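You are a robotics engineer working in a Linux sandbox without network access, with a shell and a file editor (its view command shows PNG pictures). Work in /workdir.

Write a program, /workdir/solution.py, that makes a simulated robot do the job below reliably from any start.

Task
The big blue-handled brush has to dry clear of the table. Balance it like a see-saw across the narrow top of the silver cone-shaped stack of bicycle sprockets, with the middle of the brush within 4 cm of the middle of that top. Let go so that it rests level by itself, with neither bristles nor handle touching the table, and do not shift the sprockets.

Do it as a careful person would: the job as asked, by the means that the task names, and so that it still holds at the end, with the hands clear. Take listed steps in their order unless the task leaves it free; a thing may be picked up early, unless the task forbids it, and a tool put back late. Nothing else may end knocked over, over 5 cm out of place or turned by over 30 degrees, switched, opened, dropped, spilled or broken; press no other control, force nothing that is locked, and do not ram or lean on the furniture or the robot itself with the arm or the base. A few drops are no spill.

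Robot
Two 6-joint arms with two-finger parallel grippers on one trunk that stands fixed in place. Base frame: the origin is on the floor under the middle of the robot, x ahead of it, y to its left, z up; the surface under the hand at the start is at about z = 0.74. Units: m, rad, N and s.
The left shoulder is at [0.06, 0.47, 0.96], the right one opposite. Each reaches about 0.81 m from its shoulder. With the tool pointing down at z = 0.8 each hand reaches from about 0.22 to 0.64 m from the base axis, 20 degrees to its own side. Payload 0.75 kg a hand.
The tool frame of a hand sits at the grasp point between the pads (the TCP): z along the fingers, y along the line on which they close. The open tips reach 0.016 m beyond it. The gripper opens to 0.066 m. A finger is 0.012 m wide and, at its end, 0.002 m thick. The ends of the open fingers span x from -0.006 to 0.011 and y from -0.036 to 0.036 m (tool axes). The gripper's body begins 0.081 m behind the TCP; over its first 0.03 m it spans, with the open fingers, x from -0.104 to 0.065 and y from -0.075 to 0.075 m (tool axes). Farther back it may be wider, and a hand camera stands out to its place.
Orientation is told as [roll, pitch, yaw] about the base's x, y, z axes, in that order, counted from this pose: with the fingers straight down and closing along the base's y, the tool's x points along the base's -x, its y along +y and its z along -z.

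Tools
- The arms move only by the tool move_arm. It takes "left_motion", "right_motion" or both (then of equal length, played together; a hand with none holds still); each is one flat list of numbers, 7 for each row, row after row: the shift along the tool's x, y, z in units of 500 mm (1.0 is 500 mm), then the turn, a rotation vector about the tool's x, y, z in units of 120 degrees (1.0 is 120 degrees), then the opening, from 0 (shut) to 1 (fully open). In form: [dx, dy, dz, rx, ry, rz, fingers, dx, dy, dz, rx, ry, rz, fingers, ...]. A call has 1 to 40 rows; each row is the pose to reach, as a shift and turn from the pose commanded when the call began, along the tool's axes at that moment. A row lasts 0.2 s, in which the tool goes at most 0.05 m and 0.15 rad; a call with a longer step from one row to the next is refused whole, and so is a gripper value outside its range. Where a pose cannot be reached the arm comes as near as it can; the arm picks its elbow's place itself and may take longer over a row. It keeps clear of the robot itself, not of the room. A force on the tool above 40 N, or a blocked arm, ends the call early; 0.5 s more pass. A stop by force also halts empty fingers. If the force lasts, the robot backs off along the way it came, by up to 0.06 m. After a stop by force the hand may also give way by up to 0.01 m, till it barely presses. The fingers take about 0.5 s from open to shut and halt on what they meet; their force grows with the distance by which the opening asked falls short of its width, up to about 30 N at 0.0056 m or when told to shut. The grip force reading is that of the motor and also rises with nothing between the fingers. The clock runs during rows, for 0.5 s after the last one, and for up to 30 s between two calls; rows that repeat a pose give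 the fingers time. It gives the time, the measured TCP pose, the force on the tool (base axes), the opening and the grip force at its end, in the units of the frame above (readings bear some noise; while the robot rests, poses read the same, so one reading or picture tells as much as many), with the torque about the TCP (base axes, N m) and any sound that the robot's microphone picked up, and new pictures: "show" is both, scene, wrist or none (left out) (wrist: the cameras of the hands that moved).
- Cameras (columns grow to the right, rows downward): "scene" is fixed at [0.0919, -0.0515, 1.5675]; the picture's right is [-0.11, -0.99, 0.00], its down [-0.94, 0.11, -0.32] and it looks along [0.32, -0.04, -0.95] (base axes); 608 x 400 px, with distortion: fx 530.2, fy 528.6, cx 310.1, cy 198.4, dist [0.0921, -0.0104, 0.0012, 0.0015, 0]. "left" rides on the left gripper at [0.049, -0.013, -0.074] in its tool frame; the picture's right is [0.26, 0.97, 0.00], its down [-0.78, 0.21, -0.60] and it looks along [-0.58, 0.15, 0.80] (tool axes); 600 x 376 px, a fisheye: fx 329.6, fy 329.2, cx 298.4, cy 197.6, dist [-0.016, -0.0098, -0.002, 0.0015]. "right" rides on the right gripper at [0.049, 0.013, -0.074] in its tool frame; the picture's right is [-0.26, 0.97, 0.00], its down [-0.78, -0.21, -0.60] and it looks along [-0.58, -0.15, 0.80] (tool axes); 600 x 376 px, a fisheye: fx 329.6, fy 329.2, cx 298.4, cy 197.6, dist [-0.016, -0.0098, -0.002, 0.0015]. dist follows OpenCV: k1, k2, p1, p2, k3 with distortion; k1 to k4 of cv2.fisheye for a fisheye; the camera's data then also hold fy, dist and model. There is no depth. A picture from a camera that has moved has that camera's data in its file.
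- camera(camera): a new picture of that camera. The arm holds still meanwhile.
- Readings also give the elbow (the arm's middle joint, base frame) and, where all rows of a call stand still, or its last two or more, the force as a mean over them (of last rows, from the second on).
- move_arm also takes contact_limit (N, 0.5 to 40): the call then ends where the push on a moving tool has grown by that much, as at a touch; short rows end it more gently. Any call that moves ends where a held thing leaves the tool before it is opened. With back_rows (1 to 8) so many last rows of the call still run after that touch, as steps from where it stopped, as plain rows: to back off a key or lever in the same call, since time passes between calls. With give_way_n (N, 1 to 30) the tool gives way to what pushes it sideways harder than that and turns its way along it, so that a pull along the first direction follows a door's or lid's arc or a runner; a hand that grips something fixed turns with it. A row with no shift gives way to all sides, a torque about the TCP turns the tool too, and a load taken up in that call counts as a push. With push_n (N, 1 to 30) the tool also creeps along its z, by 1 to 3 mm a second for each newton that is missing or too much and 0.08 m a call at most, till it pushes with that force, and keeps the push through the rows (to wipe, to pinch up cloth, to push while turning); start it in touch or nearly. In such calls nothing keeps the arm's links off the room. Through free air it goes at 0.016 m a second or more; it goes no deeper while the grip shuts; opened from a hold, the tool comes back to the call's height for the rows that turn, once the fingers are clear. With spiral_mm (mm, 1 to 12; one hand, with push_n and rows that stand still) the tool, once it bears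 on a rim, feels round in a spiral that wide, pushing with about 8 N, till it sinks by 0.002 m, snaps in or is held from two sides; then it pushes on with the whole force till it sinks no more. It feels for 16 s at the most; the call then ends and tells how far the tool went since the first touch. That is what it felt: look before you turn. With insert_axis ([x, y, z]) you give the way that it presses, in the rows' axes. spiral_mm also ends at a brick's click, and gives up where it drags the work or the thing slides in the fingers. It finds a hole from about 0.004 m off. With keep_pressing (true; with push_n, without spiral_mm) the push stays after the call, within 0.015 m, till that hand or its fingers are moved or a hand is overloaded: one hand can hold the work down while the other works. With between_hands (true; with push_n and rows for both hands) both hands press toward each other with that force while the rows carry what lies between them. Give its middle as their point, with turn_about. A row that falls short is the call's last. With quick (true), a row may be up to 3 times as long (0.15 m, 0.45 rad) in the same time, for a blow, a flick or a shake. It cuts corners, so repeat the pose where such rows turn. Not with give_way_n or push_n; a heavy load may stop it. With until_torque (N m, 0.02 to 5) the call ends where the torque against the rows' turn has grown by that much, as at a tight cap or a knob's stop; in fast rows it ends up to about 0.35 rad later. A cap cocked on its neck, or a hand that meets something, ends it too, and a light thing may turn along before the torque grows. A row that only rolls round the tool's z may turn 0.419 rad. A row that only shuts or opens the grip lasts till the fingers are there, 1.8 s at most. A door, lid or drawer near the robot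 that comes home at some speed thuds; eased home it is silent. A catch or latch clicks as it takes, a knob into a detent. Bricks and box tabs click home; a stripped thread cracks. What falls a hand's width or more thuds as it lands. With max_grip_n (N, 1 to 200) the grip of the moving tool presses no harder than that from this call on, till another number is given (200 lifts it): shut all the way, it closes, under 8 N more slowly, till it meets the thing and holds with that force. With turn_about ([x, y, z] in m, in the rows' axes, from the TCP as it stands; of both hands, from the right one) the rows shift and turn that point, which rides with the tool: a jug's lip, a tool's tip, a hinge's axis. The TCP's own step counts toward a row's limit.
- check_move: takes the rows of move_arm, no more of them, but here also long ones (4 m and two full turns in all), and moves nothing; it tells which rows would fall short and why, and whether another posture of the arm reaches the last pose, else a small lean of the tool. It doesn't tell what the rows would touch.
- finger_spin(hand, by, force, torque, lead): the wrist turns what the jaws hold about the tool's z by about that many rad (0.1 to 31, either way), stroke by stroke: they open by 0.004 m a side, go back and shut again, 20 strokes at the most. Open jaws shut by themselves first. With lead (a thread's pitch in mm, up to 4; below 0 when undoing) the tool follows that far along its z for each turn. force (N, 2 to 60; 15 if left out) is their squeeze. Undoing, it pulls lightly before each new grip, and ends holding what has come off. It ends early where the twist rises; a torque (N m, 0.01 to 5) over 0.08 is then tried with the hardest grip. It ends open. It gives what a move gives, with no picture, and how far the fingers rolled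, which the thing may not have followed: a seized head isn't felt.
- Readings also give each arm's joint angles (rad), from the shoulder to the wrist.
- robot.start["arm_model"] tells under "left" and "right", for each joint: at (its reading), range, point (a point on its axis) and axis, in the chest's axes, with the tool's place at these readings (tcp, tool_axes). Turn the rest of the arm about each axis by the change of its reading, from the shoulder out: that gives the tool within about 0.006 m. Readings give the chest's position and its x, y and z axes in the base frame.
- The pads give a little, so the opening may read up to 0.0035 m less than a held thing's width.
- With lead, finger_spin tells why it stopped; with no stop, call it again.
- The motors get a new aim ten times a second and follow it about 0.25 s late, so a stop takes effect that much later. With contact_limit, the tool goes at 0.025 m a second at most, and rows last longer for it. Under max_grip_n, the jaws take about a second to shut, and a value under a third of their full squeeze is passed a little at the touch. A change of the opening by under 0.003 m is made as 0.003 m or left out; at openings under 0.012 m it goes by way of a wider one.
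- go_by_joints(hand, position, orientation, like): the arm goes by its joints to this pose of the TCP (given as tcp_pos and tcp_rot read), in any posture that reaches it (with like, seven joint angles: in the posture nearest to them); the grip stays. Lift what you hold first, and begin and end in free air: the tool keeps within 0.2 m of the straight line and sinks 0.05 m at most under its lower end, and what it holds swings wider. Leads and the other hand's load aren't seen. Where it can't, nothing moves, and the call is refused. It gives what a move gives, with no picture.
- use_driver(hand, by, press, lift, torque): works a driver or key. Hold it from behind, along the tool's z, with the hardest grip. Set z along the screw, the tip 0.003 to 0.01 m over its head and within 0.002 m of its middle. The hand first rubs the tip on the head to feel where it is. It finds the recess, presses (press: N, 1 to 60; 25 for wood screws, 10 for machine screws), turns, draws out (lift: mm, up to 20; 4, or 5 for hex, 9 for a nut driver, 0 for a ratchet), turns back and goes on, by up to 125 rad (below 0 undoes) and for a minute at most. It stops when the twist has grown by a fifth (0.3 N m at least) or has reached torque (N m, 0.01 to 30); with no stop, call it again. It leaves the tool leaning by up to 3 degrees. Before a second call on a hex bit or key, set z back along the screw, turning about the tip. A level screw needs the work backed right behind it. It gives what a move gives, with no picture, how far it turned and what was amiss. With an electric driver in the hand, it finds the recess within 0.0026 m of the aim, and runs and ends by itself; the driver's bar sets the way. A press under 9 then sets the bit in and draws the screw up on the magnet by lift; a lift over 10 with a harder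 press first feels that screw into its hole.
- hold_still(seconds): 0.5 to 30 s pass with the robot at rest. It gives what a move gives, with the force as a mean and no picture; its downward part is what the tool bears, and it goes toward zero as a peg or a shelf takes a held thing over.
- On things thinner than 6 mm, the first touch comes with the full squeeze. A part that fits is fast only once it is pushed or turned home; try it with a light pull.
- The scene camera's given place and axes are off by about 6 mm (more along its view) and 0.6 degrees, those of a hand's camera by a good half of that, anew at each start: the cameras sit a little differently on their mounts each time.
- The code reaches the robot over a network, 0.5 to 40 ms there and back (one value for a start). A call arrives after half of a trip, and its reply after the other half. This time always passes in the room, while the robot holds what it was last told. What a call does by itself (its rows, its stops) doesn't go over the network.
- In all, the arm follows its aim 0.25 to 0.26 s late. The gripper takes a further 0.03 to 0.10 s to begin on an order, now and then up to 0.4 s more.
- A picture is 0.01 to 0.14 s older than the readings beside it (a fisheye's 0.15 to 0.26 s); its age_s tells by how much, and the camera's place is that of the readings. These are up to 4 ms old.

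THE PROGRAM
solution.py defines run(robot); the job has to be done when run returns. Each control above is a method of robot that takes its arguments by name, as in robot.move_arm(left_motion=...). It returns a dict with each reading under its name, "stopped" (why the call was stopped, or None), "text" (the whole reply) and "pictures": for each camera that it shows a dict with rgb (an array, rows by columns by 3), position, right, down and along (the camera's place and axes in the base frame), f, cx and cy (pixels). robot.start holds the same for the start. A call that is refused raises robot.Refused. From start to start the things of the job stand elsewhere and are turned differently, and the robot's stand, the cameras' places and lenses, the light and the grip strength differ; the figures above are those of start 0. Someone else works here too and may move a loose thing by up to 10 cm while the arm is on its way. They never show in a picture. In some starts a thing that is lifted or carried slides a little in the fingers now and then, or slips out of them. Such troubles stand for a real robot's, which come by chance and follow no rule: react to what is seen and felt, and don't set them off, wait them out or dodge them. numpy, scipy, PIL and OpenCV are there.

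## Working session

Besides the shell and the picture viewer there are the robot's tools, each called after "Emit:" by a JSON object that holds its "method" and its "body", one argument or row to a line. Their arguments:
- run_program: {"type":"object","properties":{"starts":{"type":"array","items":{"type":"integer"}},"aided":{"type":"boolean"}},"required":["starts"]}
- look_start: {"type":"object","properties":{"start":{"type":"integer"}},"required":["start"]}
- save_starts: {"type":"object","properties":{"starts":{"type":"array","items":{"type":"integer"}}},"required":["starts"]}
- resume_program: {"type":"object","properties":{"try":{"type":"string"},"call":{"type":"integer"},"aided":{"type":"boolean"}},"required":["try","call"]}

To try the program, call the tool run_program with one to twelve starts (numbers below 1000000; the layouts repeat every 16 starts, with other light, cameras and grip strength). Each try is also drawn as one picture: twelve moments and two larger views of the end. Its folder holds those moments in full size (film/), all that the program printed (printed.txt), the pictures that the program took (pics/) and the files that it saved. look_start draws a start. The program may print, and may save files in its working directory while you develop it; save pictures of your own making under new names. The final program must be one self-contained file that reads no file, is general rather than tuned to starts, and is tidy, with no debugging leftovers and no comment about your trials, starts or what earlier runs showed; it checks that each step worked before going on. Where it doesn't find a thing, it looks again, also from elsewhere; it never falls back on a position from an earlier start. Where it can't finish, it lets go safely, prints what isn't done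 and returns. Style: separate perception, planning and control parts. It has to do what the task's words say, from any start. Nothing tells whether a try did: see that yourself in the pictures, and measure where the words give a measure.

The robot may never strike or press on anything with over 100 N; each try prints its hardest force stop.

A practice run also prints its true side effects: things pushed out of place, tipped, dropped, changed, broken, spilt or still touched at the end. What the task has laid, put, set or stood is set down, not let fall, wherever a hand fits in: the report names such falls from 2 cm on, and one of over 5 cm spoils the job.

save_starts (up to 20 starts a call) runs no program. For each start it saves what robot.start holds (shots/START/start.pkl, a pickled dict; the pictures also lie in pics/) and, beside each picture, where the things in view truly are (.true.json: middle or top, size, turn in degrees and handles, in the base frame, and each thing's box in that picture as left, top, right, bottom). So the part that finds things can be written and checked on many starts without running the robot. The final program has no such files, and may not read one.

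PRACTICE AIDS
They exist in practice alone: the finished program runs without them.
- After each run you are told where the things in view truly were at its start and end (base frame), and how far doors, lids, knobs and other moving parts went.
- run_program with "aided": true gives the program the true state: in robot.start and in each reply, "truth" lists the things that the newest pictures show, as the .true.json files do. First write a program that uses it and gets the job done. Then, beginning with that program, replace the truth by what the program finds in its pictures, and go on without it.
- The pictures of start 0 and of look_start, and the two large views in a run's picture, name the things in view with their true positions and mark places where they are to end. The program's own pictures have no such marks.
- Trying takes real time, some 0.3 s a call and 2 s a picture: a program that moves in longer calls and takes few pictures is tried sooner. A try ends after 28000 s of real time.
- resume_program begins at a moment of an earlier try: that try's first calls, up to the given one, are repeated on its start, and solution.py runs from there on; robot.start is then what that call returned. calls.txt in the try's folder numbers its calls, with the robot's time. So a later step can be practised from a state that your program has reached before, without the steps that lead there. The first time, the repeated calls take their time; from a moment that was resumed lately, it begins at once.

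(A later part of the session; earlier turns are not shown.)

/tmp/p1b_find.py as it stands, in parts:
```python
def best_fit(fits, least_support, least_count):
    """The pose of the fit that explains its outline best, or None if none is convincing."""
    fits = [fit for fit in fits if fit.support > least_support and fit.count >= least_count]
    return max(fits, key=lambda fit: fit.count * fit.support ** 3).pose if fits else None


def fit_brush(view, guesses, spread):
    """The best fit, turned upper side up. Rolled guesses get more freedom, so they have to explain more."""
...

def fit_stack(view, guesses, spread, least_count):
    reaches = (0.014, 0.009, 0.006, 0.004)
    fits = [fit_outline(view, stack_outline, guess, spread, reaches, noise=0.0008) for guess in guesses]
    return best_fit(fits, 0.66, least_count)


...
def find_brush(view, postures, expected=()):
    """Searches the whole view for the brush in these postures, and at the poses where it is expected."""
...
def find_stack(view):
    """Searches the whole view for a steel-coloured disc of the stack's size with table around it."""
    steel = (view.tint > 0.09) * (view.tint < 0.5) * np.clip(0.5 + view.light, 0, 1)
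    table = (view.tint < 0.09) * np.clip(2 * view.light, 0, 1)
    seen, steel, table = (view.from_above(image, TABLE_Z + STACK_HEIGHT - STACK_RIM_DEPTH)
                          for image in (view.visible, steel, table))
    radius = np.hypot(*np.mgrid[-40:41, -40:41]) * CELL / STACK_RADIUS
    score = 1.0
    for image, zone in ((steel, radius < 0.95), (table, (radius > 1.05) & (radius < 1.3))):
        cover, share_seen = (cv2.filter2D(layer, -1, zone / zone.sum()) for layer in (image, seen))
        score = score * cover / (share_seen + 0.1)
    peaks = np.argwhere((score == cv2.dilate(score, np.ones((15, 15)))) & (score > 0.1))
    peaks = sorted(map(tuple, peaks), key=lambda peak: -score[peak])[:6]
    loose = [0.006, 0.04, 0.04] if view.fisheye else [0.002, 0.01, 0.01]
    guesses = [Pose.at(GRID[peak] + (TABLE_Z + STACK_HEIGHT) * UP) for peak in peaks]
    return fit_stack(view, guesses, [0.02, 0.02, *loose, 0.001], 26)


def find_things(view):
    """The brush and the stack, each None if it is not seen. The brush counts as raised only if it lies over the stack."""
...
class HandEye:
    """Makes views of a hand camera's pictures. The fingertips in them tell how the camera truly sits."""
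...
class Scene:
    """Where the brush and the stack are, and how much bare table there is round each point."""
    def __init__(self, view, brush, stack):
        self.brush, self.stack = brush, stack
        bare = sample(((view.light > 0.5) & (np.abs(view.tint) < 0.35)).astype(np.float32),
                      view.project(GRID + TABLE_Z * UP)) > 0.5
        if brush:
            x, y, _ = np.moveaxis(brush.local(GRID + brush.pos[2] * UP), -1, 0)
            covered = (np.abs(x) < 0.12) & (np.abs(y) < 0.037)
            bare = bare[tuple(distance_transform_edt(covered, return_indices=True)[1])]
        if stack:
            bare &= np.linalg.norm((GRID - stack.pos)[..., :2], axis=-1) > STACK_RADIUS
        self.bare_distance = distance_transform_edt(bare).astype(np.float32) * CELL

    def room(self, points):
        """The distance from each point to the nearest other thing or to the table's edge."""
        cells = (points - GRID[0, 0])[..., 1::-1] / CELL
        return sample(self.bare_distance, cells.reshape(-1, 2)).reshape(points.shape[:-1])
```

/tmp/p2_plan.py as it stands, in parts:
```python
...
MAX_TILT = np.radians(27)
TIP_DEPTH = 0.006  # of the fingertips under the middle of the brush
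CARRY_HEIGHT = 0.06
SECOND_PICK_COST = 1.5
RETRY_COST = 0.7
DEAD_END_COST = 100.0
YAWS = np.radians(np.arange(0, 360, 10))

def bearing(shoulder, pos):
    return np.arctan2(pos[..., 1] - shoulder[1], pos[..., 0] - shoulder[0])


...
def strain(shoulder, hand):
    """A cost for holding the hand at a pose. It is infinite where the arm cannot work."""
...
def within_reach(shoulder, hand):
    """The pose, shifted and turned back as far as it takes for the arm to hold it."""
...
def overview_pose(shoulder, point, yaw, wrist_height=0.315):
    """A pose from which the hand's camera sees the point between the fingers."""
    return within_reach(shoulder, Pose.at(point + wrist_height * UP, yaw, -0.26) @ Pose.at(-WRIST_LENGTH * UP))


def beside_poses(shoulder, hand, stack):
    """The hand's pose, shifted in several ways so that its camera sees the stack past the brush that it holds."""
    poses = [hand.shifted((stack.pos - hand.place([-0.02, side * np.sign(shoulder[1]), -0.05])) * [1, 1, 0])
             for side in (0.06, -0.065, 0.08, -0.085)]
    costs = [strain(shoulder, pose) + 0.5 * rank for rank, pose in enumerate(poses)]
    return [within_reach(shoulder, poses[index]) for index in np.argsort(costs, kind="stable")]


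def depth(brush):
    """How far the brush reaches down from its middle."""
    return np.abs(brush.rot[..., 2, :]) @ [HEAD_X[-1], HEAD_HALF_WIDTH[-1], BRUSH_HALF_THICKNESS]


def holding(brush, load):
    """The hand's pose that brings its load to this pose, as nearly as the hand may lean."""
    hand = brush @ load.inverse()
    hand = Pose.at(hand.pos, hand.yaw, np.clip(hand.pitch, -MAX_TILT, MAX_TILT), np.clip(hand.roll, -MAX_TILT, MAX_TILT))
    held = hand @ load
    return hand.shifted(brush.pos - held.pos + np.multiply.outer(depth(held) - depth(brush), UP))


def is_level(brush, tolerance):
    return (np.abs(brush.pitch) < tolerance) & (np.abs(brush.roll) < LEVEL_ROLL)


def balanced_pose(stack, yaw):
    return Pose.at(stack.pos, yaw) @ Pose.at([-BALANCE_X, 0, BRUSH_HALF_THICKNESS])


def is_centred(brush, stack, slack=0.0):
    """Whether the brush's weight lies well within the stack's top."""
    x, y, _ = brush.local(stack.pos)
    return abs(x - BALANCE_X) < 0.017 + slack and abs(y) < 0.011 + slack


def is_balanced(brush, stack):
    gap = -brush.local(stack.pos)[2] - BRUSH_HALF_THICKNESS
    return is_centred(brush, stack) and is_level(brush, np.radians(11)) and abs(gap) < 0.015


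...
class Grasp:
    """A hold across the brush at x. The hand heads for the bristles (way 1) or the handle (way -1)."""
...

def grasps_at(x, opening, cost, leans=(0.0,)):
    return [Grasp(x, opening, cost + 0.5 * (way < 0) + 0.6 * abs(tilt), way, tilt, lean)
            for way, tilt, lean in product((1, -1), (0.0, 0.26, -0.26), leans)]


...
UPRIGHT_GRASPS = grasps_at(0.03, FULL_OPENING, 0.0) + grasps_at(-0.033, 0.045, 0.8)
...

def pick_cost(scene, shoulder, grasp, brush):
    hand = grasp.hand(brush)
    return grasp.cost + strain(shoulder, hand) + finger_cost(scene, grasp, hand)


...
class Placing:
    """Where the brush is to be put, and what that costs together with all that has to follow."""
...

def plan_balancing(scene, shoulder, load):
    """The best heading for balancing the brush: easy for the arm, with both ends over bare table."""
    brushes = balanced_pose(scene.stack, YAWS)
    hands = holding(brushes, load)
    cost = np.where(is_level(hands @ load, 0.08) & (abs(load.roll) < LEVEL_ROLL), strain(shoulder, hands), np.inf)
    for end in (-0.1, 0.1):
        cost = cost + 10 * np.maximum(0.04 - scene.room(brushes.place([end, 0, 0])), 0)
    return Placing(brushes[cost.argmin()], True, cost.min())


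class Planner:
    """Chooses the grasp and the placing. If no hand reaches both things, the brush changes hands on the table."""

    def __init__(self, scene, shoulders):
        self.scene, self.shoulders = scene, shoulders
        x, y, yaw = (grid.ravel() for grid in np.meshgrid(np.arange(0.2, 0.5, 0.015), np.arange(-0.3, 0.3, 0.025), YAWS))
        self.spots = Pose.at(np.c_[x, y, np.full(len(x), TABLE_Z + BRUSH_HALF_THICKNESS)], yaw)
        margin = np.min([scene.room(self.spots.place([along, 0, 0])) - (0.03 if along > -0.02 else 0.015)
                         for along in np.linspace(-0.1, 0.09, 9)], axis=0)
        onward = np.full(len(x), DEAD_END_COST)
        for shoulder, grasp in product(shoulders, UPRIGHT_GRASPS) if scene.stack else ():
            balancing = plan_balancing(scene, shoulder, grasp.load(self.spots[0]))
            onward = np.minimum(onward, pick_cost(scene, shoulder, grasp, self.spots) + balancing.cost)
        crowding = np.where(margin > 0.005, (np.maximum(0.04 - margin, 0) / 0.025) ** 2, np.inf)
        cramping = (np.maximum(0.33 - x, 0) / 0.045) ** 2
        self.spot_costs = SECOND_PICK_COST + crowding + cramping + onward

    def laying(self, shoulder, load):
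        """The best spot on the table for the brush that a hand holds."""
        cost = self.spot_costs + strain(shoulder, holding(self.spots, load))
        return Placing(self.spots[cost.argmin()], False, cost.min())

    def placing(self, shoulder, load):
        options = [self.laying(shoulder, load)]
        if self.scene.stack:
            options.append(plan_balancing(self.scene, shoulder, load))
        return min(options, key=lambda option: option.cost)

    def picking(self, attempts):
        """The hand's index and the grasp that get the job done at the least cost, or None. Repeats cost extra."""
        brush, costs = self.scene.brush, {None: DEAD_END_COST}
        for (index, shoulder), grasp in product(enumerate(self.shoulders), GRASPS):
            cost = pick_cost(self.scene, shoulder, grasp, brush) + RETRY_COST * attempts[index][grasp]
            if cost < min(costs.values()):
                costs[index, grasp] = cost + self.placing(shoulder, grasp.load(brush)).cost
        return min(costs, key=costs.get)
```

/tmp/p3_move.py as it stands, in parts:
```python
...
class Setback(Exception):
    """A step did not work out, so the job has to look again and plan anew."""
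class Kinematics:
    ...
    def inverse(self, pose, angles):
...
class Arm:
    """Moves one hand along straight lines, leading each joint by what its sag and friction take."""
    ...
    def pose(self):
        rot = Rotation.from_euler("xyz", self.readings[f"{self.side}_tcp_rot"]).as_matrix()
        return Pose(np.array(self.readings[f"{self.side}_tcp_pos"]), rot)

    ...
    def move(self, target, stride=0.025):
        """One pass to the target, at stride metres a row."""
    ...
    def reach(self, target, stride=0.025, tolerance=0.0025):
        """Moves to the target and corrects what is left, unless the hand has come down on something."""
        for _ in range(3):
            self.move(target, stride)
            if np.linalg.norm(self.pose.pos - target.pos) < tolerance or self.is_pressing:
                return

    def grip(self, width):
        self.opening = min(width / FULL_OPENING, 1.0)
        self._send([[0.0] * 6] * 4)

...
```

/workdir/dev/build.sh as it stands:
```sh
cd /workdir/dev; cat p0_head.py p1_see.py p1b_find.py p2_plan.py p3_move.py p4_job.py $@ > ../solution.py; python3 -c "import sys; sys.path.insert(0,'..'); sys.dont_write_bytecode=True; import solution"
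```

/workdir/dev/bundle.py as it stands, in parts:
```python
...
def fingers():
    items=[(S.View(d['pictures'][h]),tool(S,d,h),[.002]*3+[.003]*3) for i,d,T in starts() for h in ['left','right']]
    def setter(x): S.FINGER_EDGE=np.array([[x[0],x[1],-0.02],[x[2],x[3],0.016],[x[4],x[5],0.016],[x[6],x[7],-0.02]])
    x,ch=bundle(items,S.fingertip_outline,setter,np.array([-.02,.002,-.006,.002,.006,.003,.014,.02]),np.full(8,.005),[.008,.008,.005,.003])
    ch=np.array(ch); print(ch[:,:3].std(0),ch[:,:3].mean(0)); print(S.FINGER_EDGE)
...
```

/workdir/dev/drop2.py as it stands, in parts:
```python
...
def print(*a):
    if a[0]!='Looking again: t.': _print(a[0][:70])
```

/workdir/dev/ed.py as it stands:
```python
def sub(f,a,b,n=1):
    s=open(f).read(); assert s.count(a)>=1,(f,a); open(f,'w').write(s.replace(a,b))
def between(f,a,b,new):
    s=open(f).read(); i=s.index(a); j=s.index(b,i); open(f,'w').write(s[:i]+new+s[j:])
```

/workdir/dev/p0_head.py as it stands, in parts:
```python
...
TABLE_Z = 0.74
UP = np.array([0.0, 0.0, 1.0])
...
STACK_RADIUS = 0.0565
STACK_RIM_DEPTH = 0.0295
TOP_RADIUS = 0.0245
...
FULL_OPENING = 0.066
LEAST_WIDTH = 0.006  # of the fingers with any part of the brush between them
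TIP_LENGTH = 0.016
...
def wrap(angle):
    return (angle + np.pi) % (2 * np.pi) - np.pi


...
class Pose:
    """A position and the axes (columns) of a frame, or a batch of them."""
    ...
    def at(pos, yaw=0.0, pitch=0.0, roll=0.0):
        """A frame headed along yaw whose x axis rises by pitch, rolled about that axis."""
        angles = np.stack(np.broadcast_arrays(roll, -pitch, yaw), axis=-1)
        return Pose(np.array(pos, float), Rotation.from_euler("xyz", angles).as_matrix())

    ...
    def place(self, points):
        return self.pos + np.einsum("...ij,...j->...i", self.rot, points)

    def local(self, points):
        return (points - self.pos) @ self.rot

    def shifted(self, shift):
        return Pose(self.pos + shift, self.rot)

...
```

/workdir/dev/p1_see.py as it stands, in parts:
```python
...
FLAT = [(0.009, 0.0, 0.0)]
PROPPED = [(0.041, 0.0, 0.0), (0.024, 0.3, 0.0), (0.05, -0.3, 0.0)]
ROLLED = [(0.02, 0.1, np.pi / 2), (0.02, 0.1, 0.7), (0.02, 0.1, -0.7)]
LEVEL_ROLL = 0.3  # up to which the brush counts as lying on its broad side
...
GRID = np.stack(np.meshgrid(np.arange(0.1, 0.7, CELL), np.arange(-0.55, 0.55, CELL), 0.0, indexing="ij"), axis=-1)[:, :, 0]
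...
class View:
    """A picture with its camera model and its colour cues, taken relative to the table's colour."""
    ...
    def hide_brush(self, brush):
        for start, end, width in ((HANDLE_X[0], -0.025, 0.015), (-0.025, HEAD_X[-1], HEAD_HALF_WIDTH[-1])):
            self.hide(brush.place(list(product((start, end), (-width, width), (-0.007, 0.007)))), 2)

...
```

```bash
cd /workdir/dev; cat > /tmp/e.py <<'E'
import sys; sys.path.insert(0,'/workdir/dev')
from ed import *
f='p2_plan.py'
between(f,'def beside_poses(','def depth(','''def close_up_pose(shoulder, hand, stack):
    """A pose near to the given one from which the hand's camera sees the whole stack."""
    return within_reach(shoulder, Pose(stack.pos, hand.rot) @ Pose.at(0.075 * UP))


''')
sub(f,'''def is_centred(''','''def lead_in(goal, brush):
    """From where the brush comes onto the stack lengthwise. If it slipped while coming sideways, it could roll over."""
    way = goal.local(brush.pos)
    return goal @ Pose.at([np.sign(way[0]) * min(np.hypot(way[0], way[1]), 0.09), 0, 0.025])


def is_centred(''')
between(f,'def grasps_at(','def pick_cost(','''def grasps_at(x, opening, cost, tilts=(0.0, 0.26, -0.26), leans=(0.0,)):
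    return [Grasp(x, opening, cost + 0.5 * (way < 0) + 0.6 * abs(tilt), way, tilt, lean)
            for way, tilt, lean in product((1, -1), tilts, leans)]


# The ferrule's flat sides, close to the centre of mass, give the best hold. The handle needs less room,
# and it is narrow enough to be taken with the hand leaning sideways, away from the robot's trunk.
FERRULE_GRASPS = grasps_at(0.027, FULL_OPENING, 0.0)
GRASPS = (FERRULE_GRASPS + grasps_at(0.027, FULL_OPENING, 1.0, tilts=(0.55, -0.55))
          + grasps_at(-0.033, 0.045, 2.5) + grasps_at(-0.033, 0.036, 6.0, leans=(0.24, -0.24))
          + grasps_at(-0.07, 0.05, 4.0) + grasps_at(-0.07, 0.043, 7.0, leans=(0.24, -0.24)))


def finger_cost(scene, grasp, hand):
    """A cost for the open fingertips being near other things. It is infinite where they would meet the stack."""
    cost = 0.0
    for side in (1, -1):
        tip = hand.place([0, side * (grasp.opening / 2 + 0.003), -TIP_LENGTH])
        offset = tip - scene.stack.pos
        cone_radius = np.interp(-offset[..., 2], [0, STACK_RIM_DEPTH - 0.002], [TOP_RADIUS + 0.004, STACK_RADIUS])
        gap = np.maximum(np.linalg.norm(offset[..., :2], axis=-1) - cone_radius, offset[..., 2] + 0.012)
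        cost = cost + np.where(gap > -0.002, (np.maximum(0.016 - gap, 0) / 0.006) ** 2, np.inf)
        cost = cost + 60 * np.maximum(0.015 - scene.room(tip), 0)
    return cost


''')
between(f,'def plan_balancing(','class Planner:','''def plan_balancing(scene, shoulder, load, yaws=YAWS):
    """The best heading for balancing the brush: easy for the arm, along its way there, both ends over bare table."""
    brushes = balanced_pose(scene.stack, yaws)
    hands = holding(brushes, load)
    cost = np.where(is_level(hands @ load, 0.08) & (abs(load.roll) < LEVEL_ROLL), strain(shoulder, hands), np.inf)
    cost = cost + 0.5 * np.sin(yaws - bearing(scene.brush.pos, scene.stack.pos)) ** 2
    for end in (-0.1, 0.1):
        cost = cost + 10 * np.maximum(0.04 - scene.room(brushes.place([end, 0, 0])), 0)
    return Placing(brushes[cost.argmin()], True, cost.min())


''')
sub(f,'product(shoulders, UPRIGHT_GRASPS) if scene.stack else ():','product(shoulders, FERRULE_GRASPS):')
between(f,'    def placing(self','    def picking(','''    def placing(self, shoulder, load):
        options = self.laying(shoulder, load), plan_balancing(self.scene, shoulder, load)
        return min(options, key=lambda option: option.cost)

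''')
sub(f,'RETRY_COST * attempts[index][grasp]','RETRY_COST * attempts[index][grasp] ** 2')
sub(f,'RETRY_COST = 0.7','RETRY_COST = 0.2')
sub(f,'''def bearing(shoulder, pos):
    return np.arctan2(pos[..., 1] - shoulder[1], pos[..., 0] - shoulder[0])''','''def bearing(origin, pos):
    return np.arctan2(pos[..., 1] - origin[1], pos[..., 0] - origin[0])''')

f='p1b_find.py'
sub(f,'def fit_stack(view, guesses, spread, least_count):','def fit_stack(view, guesses, spread, least_support, least_count):')
sub(f,'return best_fit(fits, 0.66, least_count)','return best_fit(fits, least_support, least_count)')
sub(f,'*loose, 0.001], 26)','*loose, 0.001], 0.66, 26)')
E
python3 /tmp/e.py
cat > p4_job.py <<'E'


class Hand:
    """An arm with its camera: looks, picks the brush and puts it down, each under the camera's guidance."""
    CLEAR_Z = TABLE_Z + 0.1

    def __init__(self, robot, side):
        self.arm, self.eye = Arm(robot, side), HandEye()
        self.shoulder = self.arm.shoulder
        self.load = None  # the held brush's pose in the hand's frame
        self.berth = None  # the hand's pose at which the held brush can be let go safely
        self.opening = FULL_OPENING
        self.attempts = Counter()  # how often each grasp was chosen

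    def look(self):
        picture = self.arm.picture()
        return self.eye.view(picture, self.arm.pose, self.arm.width)

    def travel(self, target):
        """Rises clear of the things on the table and goes to the target, or to that height over it."""
        start = self._raised(self.arm.pose)
        if start.pos[2] > self.arm.pose.pos[2] + 0.008:
            self.arm.move(start, stride=0.012)
        if not self.load and self.arm.opening < 1:
            self.arm.grip(FULL_OPENING)
        self.arm.move(self._raised(target), stride=0.02 if self.load else 0.035)

    def step_aside(self):
        """Puts down what is still between the fingers and gets out of the scene camera's view."""
        if self.load:
            self.arm.grip(0)
            if self.arm.width > LEAST_WIDTH:
                self._put_down()
            self.load = None
        aside = Pose.at([0.33, 0.47 * np.sign(self.shoulder[1]), TABLE_Z + 0.19])
        if np.linalg.norm(aside.pos - self.arm.pose.pos) > 0.02:
            self.travel(aside)

    def inspect(self, brush, yaw):
        """Looks closely at where the brush should be. Gives the brush and, if it is in view, the stack."""
        self.travel(overview_pose(self.shoulder, brush.pos, yaw))
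        view = self.look()
        seen = find_brush(view, FLAT + PROPPED + ROLLED, [brush])
        if not seen or np.linalg.norm((seen.pos - brush.pos)[:2]) > 0.04 or abs(wrap(seen.yaw - brush.yaw)) > 0.25:
            raise Setback("the brush is not where it was")
        view.hide_brush(seen)
        return seen, find_stack(view)

    def locate_stack(self, stack, hand):
        """Measures the stack with the arm posed much as it will be for setting the brush on it. None if it is hidden."""
        self.travel(close_up_pose(self.shoulder, hand, stack))
        seen = find_stack(self.look())
        if seen and np.linalg.norm(seen.pos - stack.pos) > 0.04:
            raise Setback("the stack is not where it was")
        return seen

    def pick(self, grasp, brush):
        """Grips the brush and lifts it. Gives the pose in which it lay."""
        self.opening = grasp.opening
        self.travel(within_reach(self.shoulder, grasp.hand(brush)))
        if grasp.opening < FULL_OPENING:
            self.arm.grip(grasp.opening)
        brush = self._line_up(grasp, brush, 0.028, [0.008, 0.003, 0.008])
        brush = self._line_up(grasp, brush, 0.0, [0.006, 0.005, 0.003])
        self.load, self.berth = self.arm.pose.inverse() @ brush, self.arm.pose
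        self.arm.grip(0)
        self._check_load()
        self.travel(self.arm.pose)
        self._check_load()
        return brush

    def balance(self, yaw, stack):
        """Sets the held brush down across the stack's top. Gives the pose in which it was let go."""
        start = lead_in(balanced_pose(stack, yaw), self.arm.pose @ self.load)
        self.travel(within_reach(self.shoulder, holding(start, self.load)))
        origin, confirmed = self.berth, False
        for gap in (0.02, 0.006, 0.006, 0.006):
            self.berth = holding(balanced_pose(stack, yaw), self.load)
            self.arm.reach(self.berth.shifted(gap * UP), stride=0.015)
            seen = fit_stack(self._check_load(), [stack], [0.004, 0.004, 0.003, 0.02, 0.02, 0.001], 0.5, 9)
            stack, confirmed = seen or stack, confirmed or bool(seen)
            goal = balanced_pose(stack, yaw)
            error = goal.local((self.arm.pose @ self.load).pos)
            if confirmed and gap < 0.01 and np.all(np.abs(error[:2]) < [0.005, 0.004]):
                self.berth = holding(goal, self.load)
                self._put_down()
                return goal
        self.berth = origin
        raise Setback("the brush does not line up with the stack")

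    def lay(self, spot):
        """Lays the held brush on the table."""
        origin, target = self.berth, holding(spot, self.load)
        self.travel(target)
        self.berth = target
        stack = find_stack(self._check_load())
        if stack and np.all(np.abs(spot.local(stack.pos)[:2]) < STACK_RADIUS + np.array([0.1, 0.02])):
            self.berth = origin
            raise Setback("the stack stands where the brush was to be laid")
        self.berth = holding(spot, self.load)
        self._put_down()

    def _raised(self, pose):
        if not self.load:
            return pose.shifted(max(self.CLEAR_Z - pose.pos[2], 0) * UP)
        brush = pose @ self.load
        return pose.shifted(max(TABLE_Z + CARRY_HEIGHT + depth(brush) - brush.pos[2], 0) * UP)

    def _line_up(self, grasp, brush, height, tolerance):
        """Brings the fingers to this height over their grasp, till the camera shows them there."""
        for _ in range(4):
            self.arm.reach(grasp.hand(brush).shifted(height * UP), stride=0.012)
            brush = fit_brush(self.look(), [brush], [0.008, 0.008, 0.006, 0.03, 0.04, 0.06])
            if not brush:
                raise Setback("the brush has moved")
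            error = grasp.hand(brush).shifted(height * UP).local(self.arm.pose.pos)
            if np.all(np.abs(error) < np.add(tolerance, 0.003 * self.arm.is_pressing * UP)):
                return brush
            if self.arm.is_pressing:
                break
        raise Setback("the fingers do not line up with the brush")

    def _check_load(self):
        """Measures anew how the brush sits in the fingers. Gives the view with the brush masked."""
        view, hand = self.look(), self.arm.pose
        slid = [Pose.at([shift, 0, 0], 0, pitch) @ self.load for shift, pitch in product((0, -0.02, 0.02), (0, -0.25, 0.25))]
        rolled = [self.load @ Pose.at(np.zeros(3), roll=roll) for roll in (0.8, -0.8, np.pi / 2)]
        brush = fit_brush(view, [hand @ load for load in slid + rolled], [0.01, 0.004, 0.004, 0.05, 0.08, 0.06])
        if self.arm.width < LEAST_WIDTH or not brush or abs(brush.pitch - (hand @ self.load).pitch) > MAX_PIVOT:
            raise Setback("the brush does not sit firmly in the fingers")
        self.load = hand.inverse() @ brush
        view.hide_brush(brush)
        return view

    def _put_down(self):
        """Lowers the brush till it bears lightly at its berth, opens the fingers and draws them back."""
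        offset = self.arm.pose.pos - self.berth.pos
        if np.linalg.norm(offset[:2]) > 0.015:
            self.travel(self.berth)
        if np.linalg.norm(offset) > 0.015:
            self.arm.reach(self.berth.shifted(0.01 * UP), stride=0.012)
        try:
            for gap in (0.002, -0.003):
                if not self.arm.is_pressing:
                    self.arm.move(self.berth.shifted(gap * UP), stride=0.004)
        finally:
            self.load = None
            self.arm.grip(max(self.opening, self.arm.width + 0.02))
        self.arm.move(self.arm.pose @ Pose.at(0.035 * UP), stride=0.008)


# ======================================================================================
# The job
# ======================================================================================

ROUNDS = 16
LOOKOUTS = [(0.36, 0.2), (0.36, 0.08), (0.36, 0.32), (0.3, -0.02), (0.48, 0.16)]  # x, and y toward the hand's own side


def search(hands, brush, stack):
    """Looks over the table with the hands' cameras for what the scene camera has missed."""
    for hand in hands:
        for x, y in LOOKOUTS:
            if brush and stack:
                break
            point = np.array([x, y * np.sign(hand.shoulder[1]), TABLE_Z])
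            hand.travel(overview_pose(hand.shoulder, point, 0.0, wrist_height=0.42))
            seen_brush, seen_stack = find_things(hand.look())
            brush, stack = brush or seen_brush, stack or seen_stack
        hand.step_aside()
    if not (brush and stack):
        raise Setback("the stack is not to be seen" if brush else "the brush is not to be seen")
    return brush, stack


def survey(robot, hands):
    for hand in hands:
        hand.step_aside()
    view = View(robot.camera(camera="scene")["pictures"]["scene"])
    return Scene(view, *search(hands, *find_things(view)))


def advance(hands, scene):
    """Takes the brush one placing further. Tells whether a hand's camera then shows it balanced."""
    planner = Planner(scene, [hand.shoulder for hand in hands])
    picking = planner.picking([hand.attempts for hand in hands])
    if not picking:
        raise Setback("no hand can take the brush to the stack")
    hand, grasp = hands[picking[0]], picking[1]
    hand.attempts[grasp] += 1
    brush, stack = hand.inspect(scene.brush, grasp.hand(scene.brush).yaw)
    if stack and is_balanced(brush, stack):
        return True

    load = grasp.load(scene.brush)
    placing = planner.placing(hand.shoulder, load)
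    stack = placing.on_stack and hand.locate_stack(scene.stack, holding(placing.brush, load))
    origin = hand.pick(grasp, brush)

    placing = plan_balancing(scene, hand.shoulder, hand.load, placing.brush.yaw + np.radians([0, -10, 10]))
    if stack and np.isfinite(placing.cost):
        brush, stack = hand.inspect(hand.balance(placing.brush.yaw, stack), hand.arm.pose.yaw)
        return bool(stack) and is_balanced(brush, stack)
    placing = planner.laying(hand.shoulder, hand.load)
    if not np.isfinite(placing.cost):
        raise Setback("there is no place for the brush")
    hand.lay(as_found(placing.brush, origin))
    return False


def give_up(hands):
    print("Not done: the brush is not balanced on the sprocket stack.")
    for hand in hands:
        try:
            hand.step_aside()
        except Setback as setback:
            print(f"Could not clear the hand away: {setback}.")


def run(robot):
    hands = [Hand(robot, "left"), Hand(robot, "right")]
    balanced = False
    for _ in range(ROUNDS):
        try:
            scene = survey(robot, hands)
            if balanced and is_centred(scene.brush, scene.stack, slack=0.01):
                print("Done: the brush rests level on the sprocket stack.")
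                return
            balanced = False
            balanced = advance(hands, scene)
        except Setback as setback:
            print(f"Looking again: {setback}.")
    give_up(hands)
E
cat > /tmp/e.py <<'E'
import sys; sys.path.insert(0,'/workdir/dev')
from ed import *
f='p2_plan.py'
sub(f,'''def is_centred(''','''def as_found(spot, origin):
    """The spot, at the height at which a hand has found the brush lying, unless that lay on something."""
    rise = origin.pos[2] - spot.pos[2]
    return spot.shifted(rise * UP) if abs(rise) < 0.015 else spot


def is_centred(''')
sub(f,'''TIP_DEPTH =''','''MAX_PIVOT = np.radians(16)  # of the brush in the fingers, from one look to the next
TIP_DEPTH =''')
f='p1b_find.py'
between(f,'''        if brush:
            x, y, _''','''        self.bare_distance =''','''        x, y, _ = np.moveaxis(brush.local(GRID + brush.pos[2] * UP), -1, 0)
        covered = (np.abs(x) < 0.12) & (np.abs(y) < 0.037)
        bare = bare[tuple(distance_transform_edt(covered, return_indices=True)[1])]
        bare &= np.linalg.norm((GRID - stack.pos)[..., :2], axis=-1) > STACK_RADIUS
''')
E
python3 /tmp/e.py; bash build.sh proxy.py; cat t2.py; cat data.py | head -30
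```

```text
from data import *; from dbg import *; import time
S=load(); np.set_printoptions(precision=3,suppress=True,linewidth=200); ims=[]
SH=[np.array([0.06,0.47,0.96]),np.array([0.06,-0.47,0.96])]
def rep(tag,p,T):
    v=S.View(p); b,s=S.find_things(v); sc=S.Scene(v,b,s); t0=time.time(); P=S.Planner(sc,SH); pk=P.picking([S.Counter()]*2) if b else None
    im=cv2.cvtColor(np.clip(sc.bare_distance*3000+60*(sc.bare_distance>0),0,255).astype(np.uint8),cv2.COLOR_GRAY2BGR)
    def line(b,col):
        q=((b.place(np.array([[-.11,0,0],[.11,0,0]]))-S.GRID[0,0])[:,1::-1]/S.CELL).astype(int); cv2.arrowedLine(im,tuple(map(int,q[0])),tuple(map(int,q[1])),col,3)
    if pk:
        i,g=pk; pl=P.placing(SH[i],g.load(b)); line(b,(255,0,0)); line(pl.brush,(0,255,0) if pl.on_stack else (0,0,255))
        print(tag,'LR'[i],g.x,g.way,g.tilt,round(float(S.pick_cost(sc,SH[i],g,b)),2),pl.on_stack,round(pl.cost,2),pl.brush.pos[:2],round(np.degrees(pl.brush.yaw)),round(time.time()-t0,2))
    else: print(tag,None)
    ims.append(im[::-1,::-1].copy())
for r in sorted(glob.glob('/workdir/runs/00[67]_*')):
    for j,n,c,p,l,T in pictures(r.split('/')[-1]):
        if j>0 and c=='scene': rep(r[-7:],p,T)
for i,d,T in starts([1,3,4,5,6,7,8,10,12,13,14,9]): rep(i,d['pictures']['scene'],T)
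mosaic(ims,3,'/workdir/pics/m.png',0.8)
import pickle,json,glob,numpy as np
def starts(ids=None):
    for i in (ids if ids is not None else sorted(int(p.split('/')[-1]) for p in glob.glob('/workdir/shots/*'))):
        d=pickle.load(open(f'/workdir/shots/{i}/start.pkl','rb')); T={}
        for c in ['scene','left','right']:
            for t in json.load(open(f'/workdir/shots/{i}/pics/000_{c}.true.json'))['things']: T[t['name']]=t
        yield i,d,T
def pictures(run):
    L=pickle.load(open(f'/workdir/runs/{run}/log.pkl','rb')); last=None; T={}
    for j,(n,k,r) in enumerate(L):
        if 'left_tcp_pos' in r: last=r
        for t in r.get('truth') or []: T[t['name']]=t
        for c,p in (r.get('pictures') or {}).items(): yield j,n,c,p,last,dict(T)
def mosaic(ims,n,path,scale=1):
    import cv2
    h=max(i.shape[0] for i in ims);w=max(i.shape[1] for i in ims)
    ims=[cv2.copyMakeBorder(i,0,h-i.shape[0],0,w-i.shape[1],cv2.BORDER_CONSTANT) for i in ims]
    ims+= [np.zeros_like(ims[0])]*(-len(ims)%n)
    m=np.vstack([np.hstack(ims[r:r+n]) for r in range(0,len(ims),n)])
    cv2.imwrite(path,cv2.resize(m,None,fx=scale,fy=scale,interpolation=cv2.INTER_AREA))
```

```bash
cd /workdir/dev; ls; wc -l p*.py; cat p0_head.py p1_see.py
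```

```text
base.py
build.sh
bundle.py
cal.py
cam.py
ctl.py
data.py
dbg.py
drop.py
drop2.py
e1.py
e2.py
e3.py
e4.py
e5.py
e6.py
e7.py
e8.py
ed.py
f1.py
face.py
fe.py
fitshape.py
fitshape2.py
fitstack.py
frames.py
kin.py
m1.py
new1
old1
old2
p0_head.py
p1_see.py
p1b_find.py
p2_plan.py
p3_move.py
p4_job.py
proxy.py
rep.py
s1.py
s2.py
s3.py
s4.py
s5.py
s6.py
t1.py
t2.py
t3.py
t4.py
tr.py
v1.py
v2.py
v3.py
v4.py
v5.py
  114 p0_head.py
  213 p1_see.py
  113 p1b_find.py
  210 p2_plan.py
  151 p3_move.py
  233 p4_job.py
   28 proxy.py
 1062 total
"""Balance the big blue brush across the top of the sprocket stack.

Perception fits outlines of the brush, the stack and the fingertips to camera pictures.
Planning picks a hand, a grasp and, if no hand reaches both things, a spot for changing hands.
Control moves the soft arms precisely, and the job ties the steps together and checks each one.
"""
from collections import Counter
from dataclasses import dataclass
from functools import partial
from itertools import product

import cv2
import numpy as np
from scipy.interpolate import PchipInterpolator
from scipy.ndimage import distance_transform_edt
from scipy.spatial.transform import Rotation

# ======================================================================================
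# Geometry
# ======================================================================================

TABLE_Z = 0.74
UP = np.array([0.0, 0.0, 1.0])

# Brush frame: origin in its middle, x toward the bristles, z up when it lies flat.
BRUSH_HALF_THICKNESS = 0.0085
BALANCE_X = 0.006
HANDLE_X = (-0.110, -0.107, -0.100, -0.088, -0.075, -0.060, -0.045, -0.033, -0.020, -0.008, 0.005, 0.018)
HANDLE_HALF_WIDTH = (0.0005, 0.0076, 0.0125, 0.0144, 0.0148, 0.0132, 0.0108, 0.0095, 0.0114, 0.0167, 0.0211, 0.0237)
HANDLE_HALF_THICKNESS = 0.0065
HANDLE_MIDDLE_X = -0.041
# The head's cross-sections: at the ferrule's two ends and at the bristles' tips.
HEAD_X = (0.0166, 0.0532, 0.1088)
HEAD_HALF_WIDTH = (0.0237, 0.0256, 0.0256)
HEAD_HALF_THICKNESS = (0.0064, 0.007, 0.0022)
BRISTLE_HALF_THICKNESS = 0.0076

# Stack frame: origin in the middle of its flat top.
STACK_HEIGHT = 0.034
STACK_RADIUS = 0.0565
STACK_RIM_DEPTH = 0.0295
TOP_RADIUS = 0.0245
BORE_RADIUS = 0.0144

# Hand frame: origin at the TCP, x ahead (away from the hand's camera), z up the fingers toward the wrist.
HAND_TO_TOOL = np.diag([-1.0, 1.0, -1.0])
FULL_OPENING = 0.066
LEAST_WIDTH = 0.006  # of the fingers with any part of the brush between them
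TIP_LENGTH = 0.016
WRIST_LENGTH = 0.2
# A finger's edge as its camera sees it, with y counted outward from the pad.
FINGER_EDGE = np.array([[0.011, 0.0018, 0.02], [-0.0016, -0.0012, -0.016],
                        [-0.0081, 0.0007, -0.016], [-0.0154, 0.0161, 0.02]])


def turn(vector):
    """Rotation matrix of a rotation vector."""
    return cv2.Rodrigues(np.asarray(vector, float))[0]


def turn_vector(matrix):
    return Rotation.from_matrix(matrix).as_rotvec()


def wrap(angle):
    return (angle + np.pi) % (2 * np.pi) - np.pi


def unit(vectors):
    return vectors / np.maximum(np.linalg.norm(vectors, axis=-1, keepdims=True), 1e-12)


@dataclass
class Pose:
    """A position and the axes (columns) of a frame, or a batch of them."""
    pos: np.ndarray
    rot: np.ndarray

    @staticmethod
    def at(pos, yaw=0.0, pitch=0.0, roll=0.0):
        """A frame headed along yaw whose x axis rises by pitch, rolled about that axis."""
        angles = np.stack(np.broadcast_arrays(roll, -pitch, yaw), axis=-1)
        return Pose(np.array(pos, float), Rotation.from_euler("xyz", angles).as_matrix())

    def __matmul__(self, other):
        return Pose(self.place(other.pos), self.rot @ other.rot)

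    def __getitem__(self, index):
        return Pose(self.pos[index], self.rot[index])

    def inverse(self):
        return Pose(-self.rot.T @ self.pos, self.rot.T)

    def place(self, points):
        return self.pos + np.einsum("...ij,...j->...i", self.rot, points)

    def local(self, points):
        return (points - self.pos) @ self.rot

    def shifted(self, shift):
        return Pose(self.pos + shift, self.rot)

    @property
    def yaw(self):
        return np.arctan2(self.rot[..., 1, 0], self.rot[..., 0, 0])

    @property
    def pitch(self):
        return np.arcsin(np.clip(self.rot[..., 2, 0], -1, 1))

    @property
    def roll(self):
        return np.arctan2(self.rot[..., 2, 1], self.rot[..., 2, 2])


# ======================================================================================
# Perception
# ======================================================================================

BLUE, DARK, STEEL = range(3)  # what lies on the inner side of an outline
# Postures of the brush: its handle's height over the table, its pitch and its roll.
FLAT = [(0.009, 0.0, 0.0)]
PROPPED = [(0.041, 0.0, 0.0), (0.024, 0.3, 0.0), (0.05, -0.3, 0.0)]
ROLLED = [(0.02, 0.1, np.pi / 2), (0.02, 0.1, 0.7), (0.02, 0.1, -0.7)]
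LEVEL_ROLL = 0.3  # up to which the brush counts as lying on its broad side
CELL = 0.002
GRID = np.stack(np.meshgrid(np.arange(0.1, 0.7, CELL), np.arange(-0.55, 0.55, CELL), 0.0, indexing="ij"), axis=-1)[:, :, 0]


def sample(image, pixels, outside=0.0):
    """The image's values at an array of (column, row) positions."""
    flat = np.asarray(pixels, np.float32).reshape(-1, pixels.shape[-2], 2)
    values = cv2.remap(image, flat, None, cv2.INTER_LINEAR, borderValue=outside)
    return values.reshape(pixels.shape[:-1])


class View:
    """A picture with its camera model and its colour cues, taken relative to the table's colour."""

    def __init__(self, picture):
        axes = np.array([picture["right"], picture["down"], picture["along"]]).T
        self.camera = Pose(np.array(picture["position"], float), Rotation.from_matrix(axes).as_matrix())
        self.focal = np.array([picture["f"], picture.get("fy", picture["f"])])
        self.centre = np.array([picture["cx"], picture["cy"]])
        self.dist = np.array(picture.get("dist", np.zeros(5)))
        self.fisheye = picture.get("model") == "fisheye"

        rgb = cv2.GaussianBlur(picture["rgb"].astype(np.float32), (0, 0), 0.8) + 10
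        light = rgb.mean(axis=2)
        table = np.median(rgb[light > 0.6 * np.percentile(light, 92)], axis=0)
        red, green, blue = np.moveaxis(rgb / table, 2, 0)
        self.light = light / table.mean()
        self.tint = np.log(blue / red)
        self.blue = ((self.tint > 0.65) & (blue > 1.35 * green)).astype(np.float32)
        disc = cv2.getStructuringElement(cv2.MORPH_ELLIPSE, (9, 9) if self.fisheye else (5, 5))
        without_cables = cv2.morphologyEx(self.light, cv2.MORPH_CLOSE, disc)
        self.cues = {BLUE: blue - red, DARK: -without_cables, STEEL: np.clip(self.tint, -0.15, 0.3)}
        self.visible = np.ones_like(light)

    def project(self, points):
        local, k = self.camera.local(points), self.dist
        if self.fisheye:
            radius = np.maximum(np.hypot(local[..., 0], local[..., 1]), 1e-9)
            angle = np.minimum(np.arctan2(radius, local[..., 2]), 1.5)
            bent = angle * np.polyval([*k[3::-1], 1], angle ** 2)
            plane = local[..., :2] * (bent / radius)[..., None]
        else:
            x, y = np.moveaxis(np.clip(local[..., :2] / np.maximum(local[..., 2:], 1e-3), -1.5, 1.5), -1, 0)
            r2 = x * x + y * y
            gain = np.polyval([k[4], k[1], k[0], 1], r2)
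            plane = np.stack([x * gain + 2 * k[2] * x * y + k[3] * (r2 + 2 * x * x),
                              y * gain + 2 * k[3] * x * y + k[2] * (r2 + 2 * y * y)], axis=-1)
        return plane * self.focal + self.centre

    def from_above(self, image, z):
        """The image as it falls on the cells of GRID, raised to height z."""
        return sample(image * self.visible, self.project(GRID + z * UP))

    def hide(self, points, margin):
        """Marks the convex patch over these points, widened by margin pixels, as not to be trusted."""
        hull = cv2.convexHull(np.round(self.project(points)).astype(np.int32))
        cv2.fillConvexPoly(self.visible, hull, 0.0)
        cv2.polylines(self.visible, [hull], True, 0.0, 2 * margin)

    def hide_brush(self, brush):
        for start, end, width in ((HANDLE_X[0], -0.025, 0.015), (-0.025, HEAD_X[-1], HEAD_HALF_WIDTH[-1])):
            self.hide(brush.place(list(product((start, end), (-width, width), (-0.007, 0.007)))), 2)

    def find_edges(self, pixels, normals, kinds, reach, sheen):
        """Per outline point: the edge's offset along its normal, whether one was found, whether it can be seen.

        Edges are sought within reach pixels. The glossy handle may look pale up to sheen pixels from its edge.
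        """
        steps = np.arange(-reach - 4, reach + 4.1, 0.5)
        lines = pixels[:, None] + steps[:, None] * normals[:, None]
        profiles = np.zeros(lines.shape[:2], np.float32)
        for kind in np.unique(kinds):
            profiles[kinds == kind] = sample(self.cues[kind], lines[kinds == kind])
        drop = cv2.filter2D(profiles, -1, np.array([[1, 2, 3, 3, 2, 0, -2, -3, -3, -2, -1]]) / 11.0)
        clear = cv2.erode(sample(self.visible, lines), np.ones((1, 11))) > 0.99
        peaks = clear & (drop == cv2.dilate(drop, np.ones((1, 3)))) & (np.abs(steps) <= reach)
        score = drop * peaks * np.exp(-0.5 * (steps / (1.2 * reach)) ** 2)
        best = np.clip(score.argmax(axis=1), 1, len(steps) - 2)
        before, peak, after = (drop[np.arange(len(best)), best + i] for i in (-1, 0, 1))
        offsets = steps[best] + 0.25 * np.clip((before - after) / np.minimum(before - 2 * peak + after, -1e-6), -1, 1)

        sides = pixels[:, None] + (offsets[:, None] + [-3.0, 3.0, -3.0 - sheen])[..., None] * normals[:, None]
        blue, light, tint = (sample(image, sides).T for image in (self.blue, self.light, self.tint))
        matches = np.choose(kinds, [(blue[0] + blue[2] > 0.5) & (blue[1] < 0.5),
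                                    (light[0] < 0.65) & (light[0] < 0.7 * light[1]) & (blue[0] + blue[1] < 0.5),
                                    (tint[0] > tint[1] + 0.05) & (tint[0] < 0.5) & (light[1] > 0.4)])
        dark_on_dark = (kinds == DARK) & (sample(self.light, pixels + 3 * normals) < 0.4)
        return offsets, matches & (score.max(axis=1) > 0.02), clear[:, len(steps) // 2] & ~dark_on_dark


def crease(points, kind, eye):
    """Outline along a sharp edge whose points, seen from the eye, run counter-clockwise round the thing."""
    normals = np.cross(np.gradient(points, axis=0), eye - points)
    return points, unit(normals), np.full(len(points), kind)


def join(*parts):
    return tuple(np.concatenate(column) for column in zip(*parts))


def surface(x, width, thickness, squareness, count):
    """Points and normals of rings round the x axis: ellipses at squareness 2, nearer to rectangles above."""
    angle = np.linspace(-np.pi / 2, 1.5 * np.pi, count, endpoint=False)
    across = np.stack([np.cos(angle), np.sin(angle)])
    y, z = across / np.linalg.norm(across, squareness, axis=0)
    points = np.stack(np.broadcast_arrays(np.c_[x], np.outer(width, y), np.outer(thickness, z)), axis=-1)
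    return points, unit(np.cross(np.gradient(points, axis=1), np.gradient(points, axis=0)))


def brush_surfaces():
    """The handle, the bristles and the head's three cross-sections."""
    x = np.r_[np.linspace(-0.1095, -0.103, 7), np.linspace(-0.1, HEAD_X[0] - 0.003, 44)]
    width = PchipInterpolator(HANDLE_X, HANDLE_HALF_WIDTH)(x)
    handle = surface(x, width, np.minimum(HANDLE_HALF_THICKNESS, 0.55 * width + 0.001), 2, 120)
    x = np.linspace(0.062, 0.104, 14)
    bristles = surface(x, HEAD_HALF_WIDTH[-1], BRISTLE_HALF_THICKNESS, 3, 120)
    return handle, bristles, surface(np.array(HEAD_X), HEAD_HALF_WIDTH, HEAD_HALF_THICKNESS, 3, 48)


HANDLE, BRISTLES, SECTIONS = brush_surfaces()


def contour(points, normals, kind, eye):
    """Outline along which the sight from the eye grazes a smooth surface."""
    facing = np.sum(normals * (eye - points), axis=-1) > 0
    grazing = facing != np.roll(facing, 1, axis=1)
    return points[grazing], normals[grazing], np.full(grazing.sum(), kind)


def brush_outline(eye):
    """Points, outward normals and kinds of the brush's outline as seen from the eye (brush frame)."""
    parts = [contour(*HANDLE, BLUE, eye), contour(*BRISTLES, DARK, eye)]
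    for ring, normals, kind, way in zip(*SECTIONS, (BLUE, DARK, DARK), (-1, 1, -1)):
        middle = np.sum(unit(ring * [0, 1, 1]) * unit(eye * [0, 1, 1]), axis=1) > 0.2
        facing = np.sum(normals * unit((eye - ring) * [0, 1, 1]), axis=1) > 0.5
        parts.append([column[(middle & facing)[::way]] for column in crease(ring[::way], kind, eye)])
    return join(*parts)


def circle(radius, z, count):
    angle = np.linspace(0, 2 * np.pi, count, endpoint=False)
    return np.stack([radius * np.cos(angle), radius * np.sin(angle), np.full(count, z)], axis=-1)


def stack_outline(eye):
    """The bore's rim and that part of the largest sprocket which the cone does not hide."""
    rim = circle(STACK_RADIUS, -STACK_RIM_DEPTH, 90)
    slope = unit(rim * [1, 1, 0]) * STACK_RIM_DEPTH + UP * (STACK_RADIUS - TOP_RADIUS)
    shown = np.sum(unit(slope) * unit(eye - rim), axis=1) > 0.05
    return join([column[shown] for column in crease(rim, STEEL, eye)], crease(circle(BORE_RADIUS, 0, 30), DARK, eye))


def finger_edge(side, opening):
    return (FINGER_EDGE + [0, opening / 2, 0]) * [1, side, 1]


def fingertip_outline(opening, eye):
    """The inner and outer edges of both fingers near their tips (hand frame)."""
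    parts = []
    for side in (1, -1):
        inner_base, inner_tip, outer_tip, outer_base = finger_edge(side, opening)
        for start, end in ((inner_base, inner_tip), (outer_tip, outer_base)):
            parts.append(crease(np.linspace(start, end, 18)[1:-1][::-side], DARK, eye))
    return join(*parts)


@dataclass
class Fit:
    """A fitted pose, the share of the outline in view that it explains, and how many points those are."""
    pose: Pose
    support: float
    count: int


def fit_outline(view, outline, guess, spread, reaches, noise=0.0004):
    """Moves the guess till its outline lies on edges. Its spread is in m and rad: along it, across it and upright."""
    level = Pose.at(guess.pos, guess.yaw)

    def posed(change):
        return level @ Pose(change[:3], turn(change[3:]) @ level.rot.T @ guess.rot)

    change, prior = np.zeros(6), np.diag(1 / np.square(spread))
    for reach in reaches:
        pose = posed(change)
        points, outward, kinds = outline(pose.local(view.camera.pos))
        pixels = view.project(pose.place(points))
        normals = unit(view.project(pose.place(points + 1e-4 * outward)) - pixels)
        scale = view.focal[0] / np.linalg.norm(pose.pos - view.camera.pos)
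        reach_px = max(3, round(reach * scale))
        offsets, found, in_view = view.find_edges(pixels, normals, kinds, reach_px, 0.002 * scale)
        slopes = np.stack([np.sum((view.project(posed(change + step).place(points)) - pixels) * normals, axis=1)
                           for step in 1e-4 * np.eye(6)], axis=1) / 1e-4
        sigma = 0.5 + noise * scale
        step, misfit = np.zeros(6), offsets
        for tolerance in np.geomspace(reach_px, max(sigma, reach_px / 5), 5):
            weighted = slopes.T * found / (1 + (misfit / tolerance) ** 2) ** 2 / (2 * sigma) ** 2
            step = np.linalg.solve(weighted @ slopes + prior, weighted @ offsets - prior @ change)
            misfit = offsets - slopes @ step
        change = change + step
    agree = found & (np.abs(misfit) < 2 * sigma)
    return Fit(posed(change), agree.sum() / max((in_view | agree).sum(), 1), int(agree.sum()))
```

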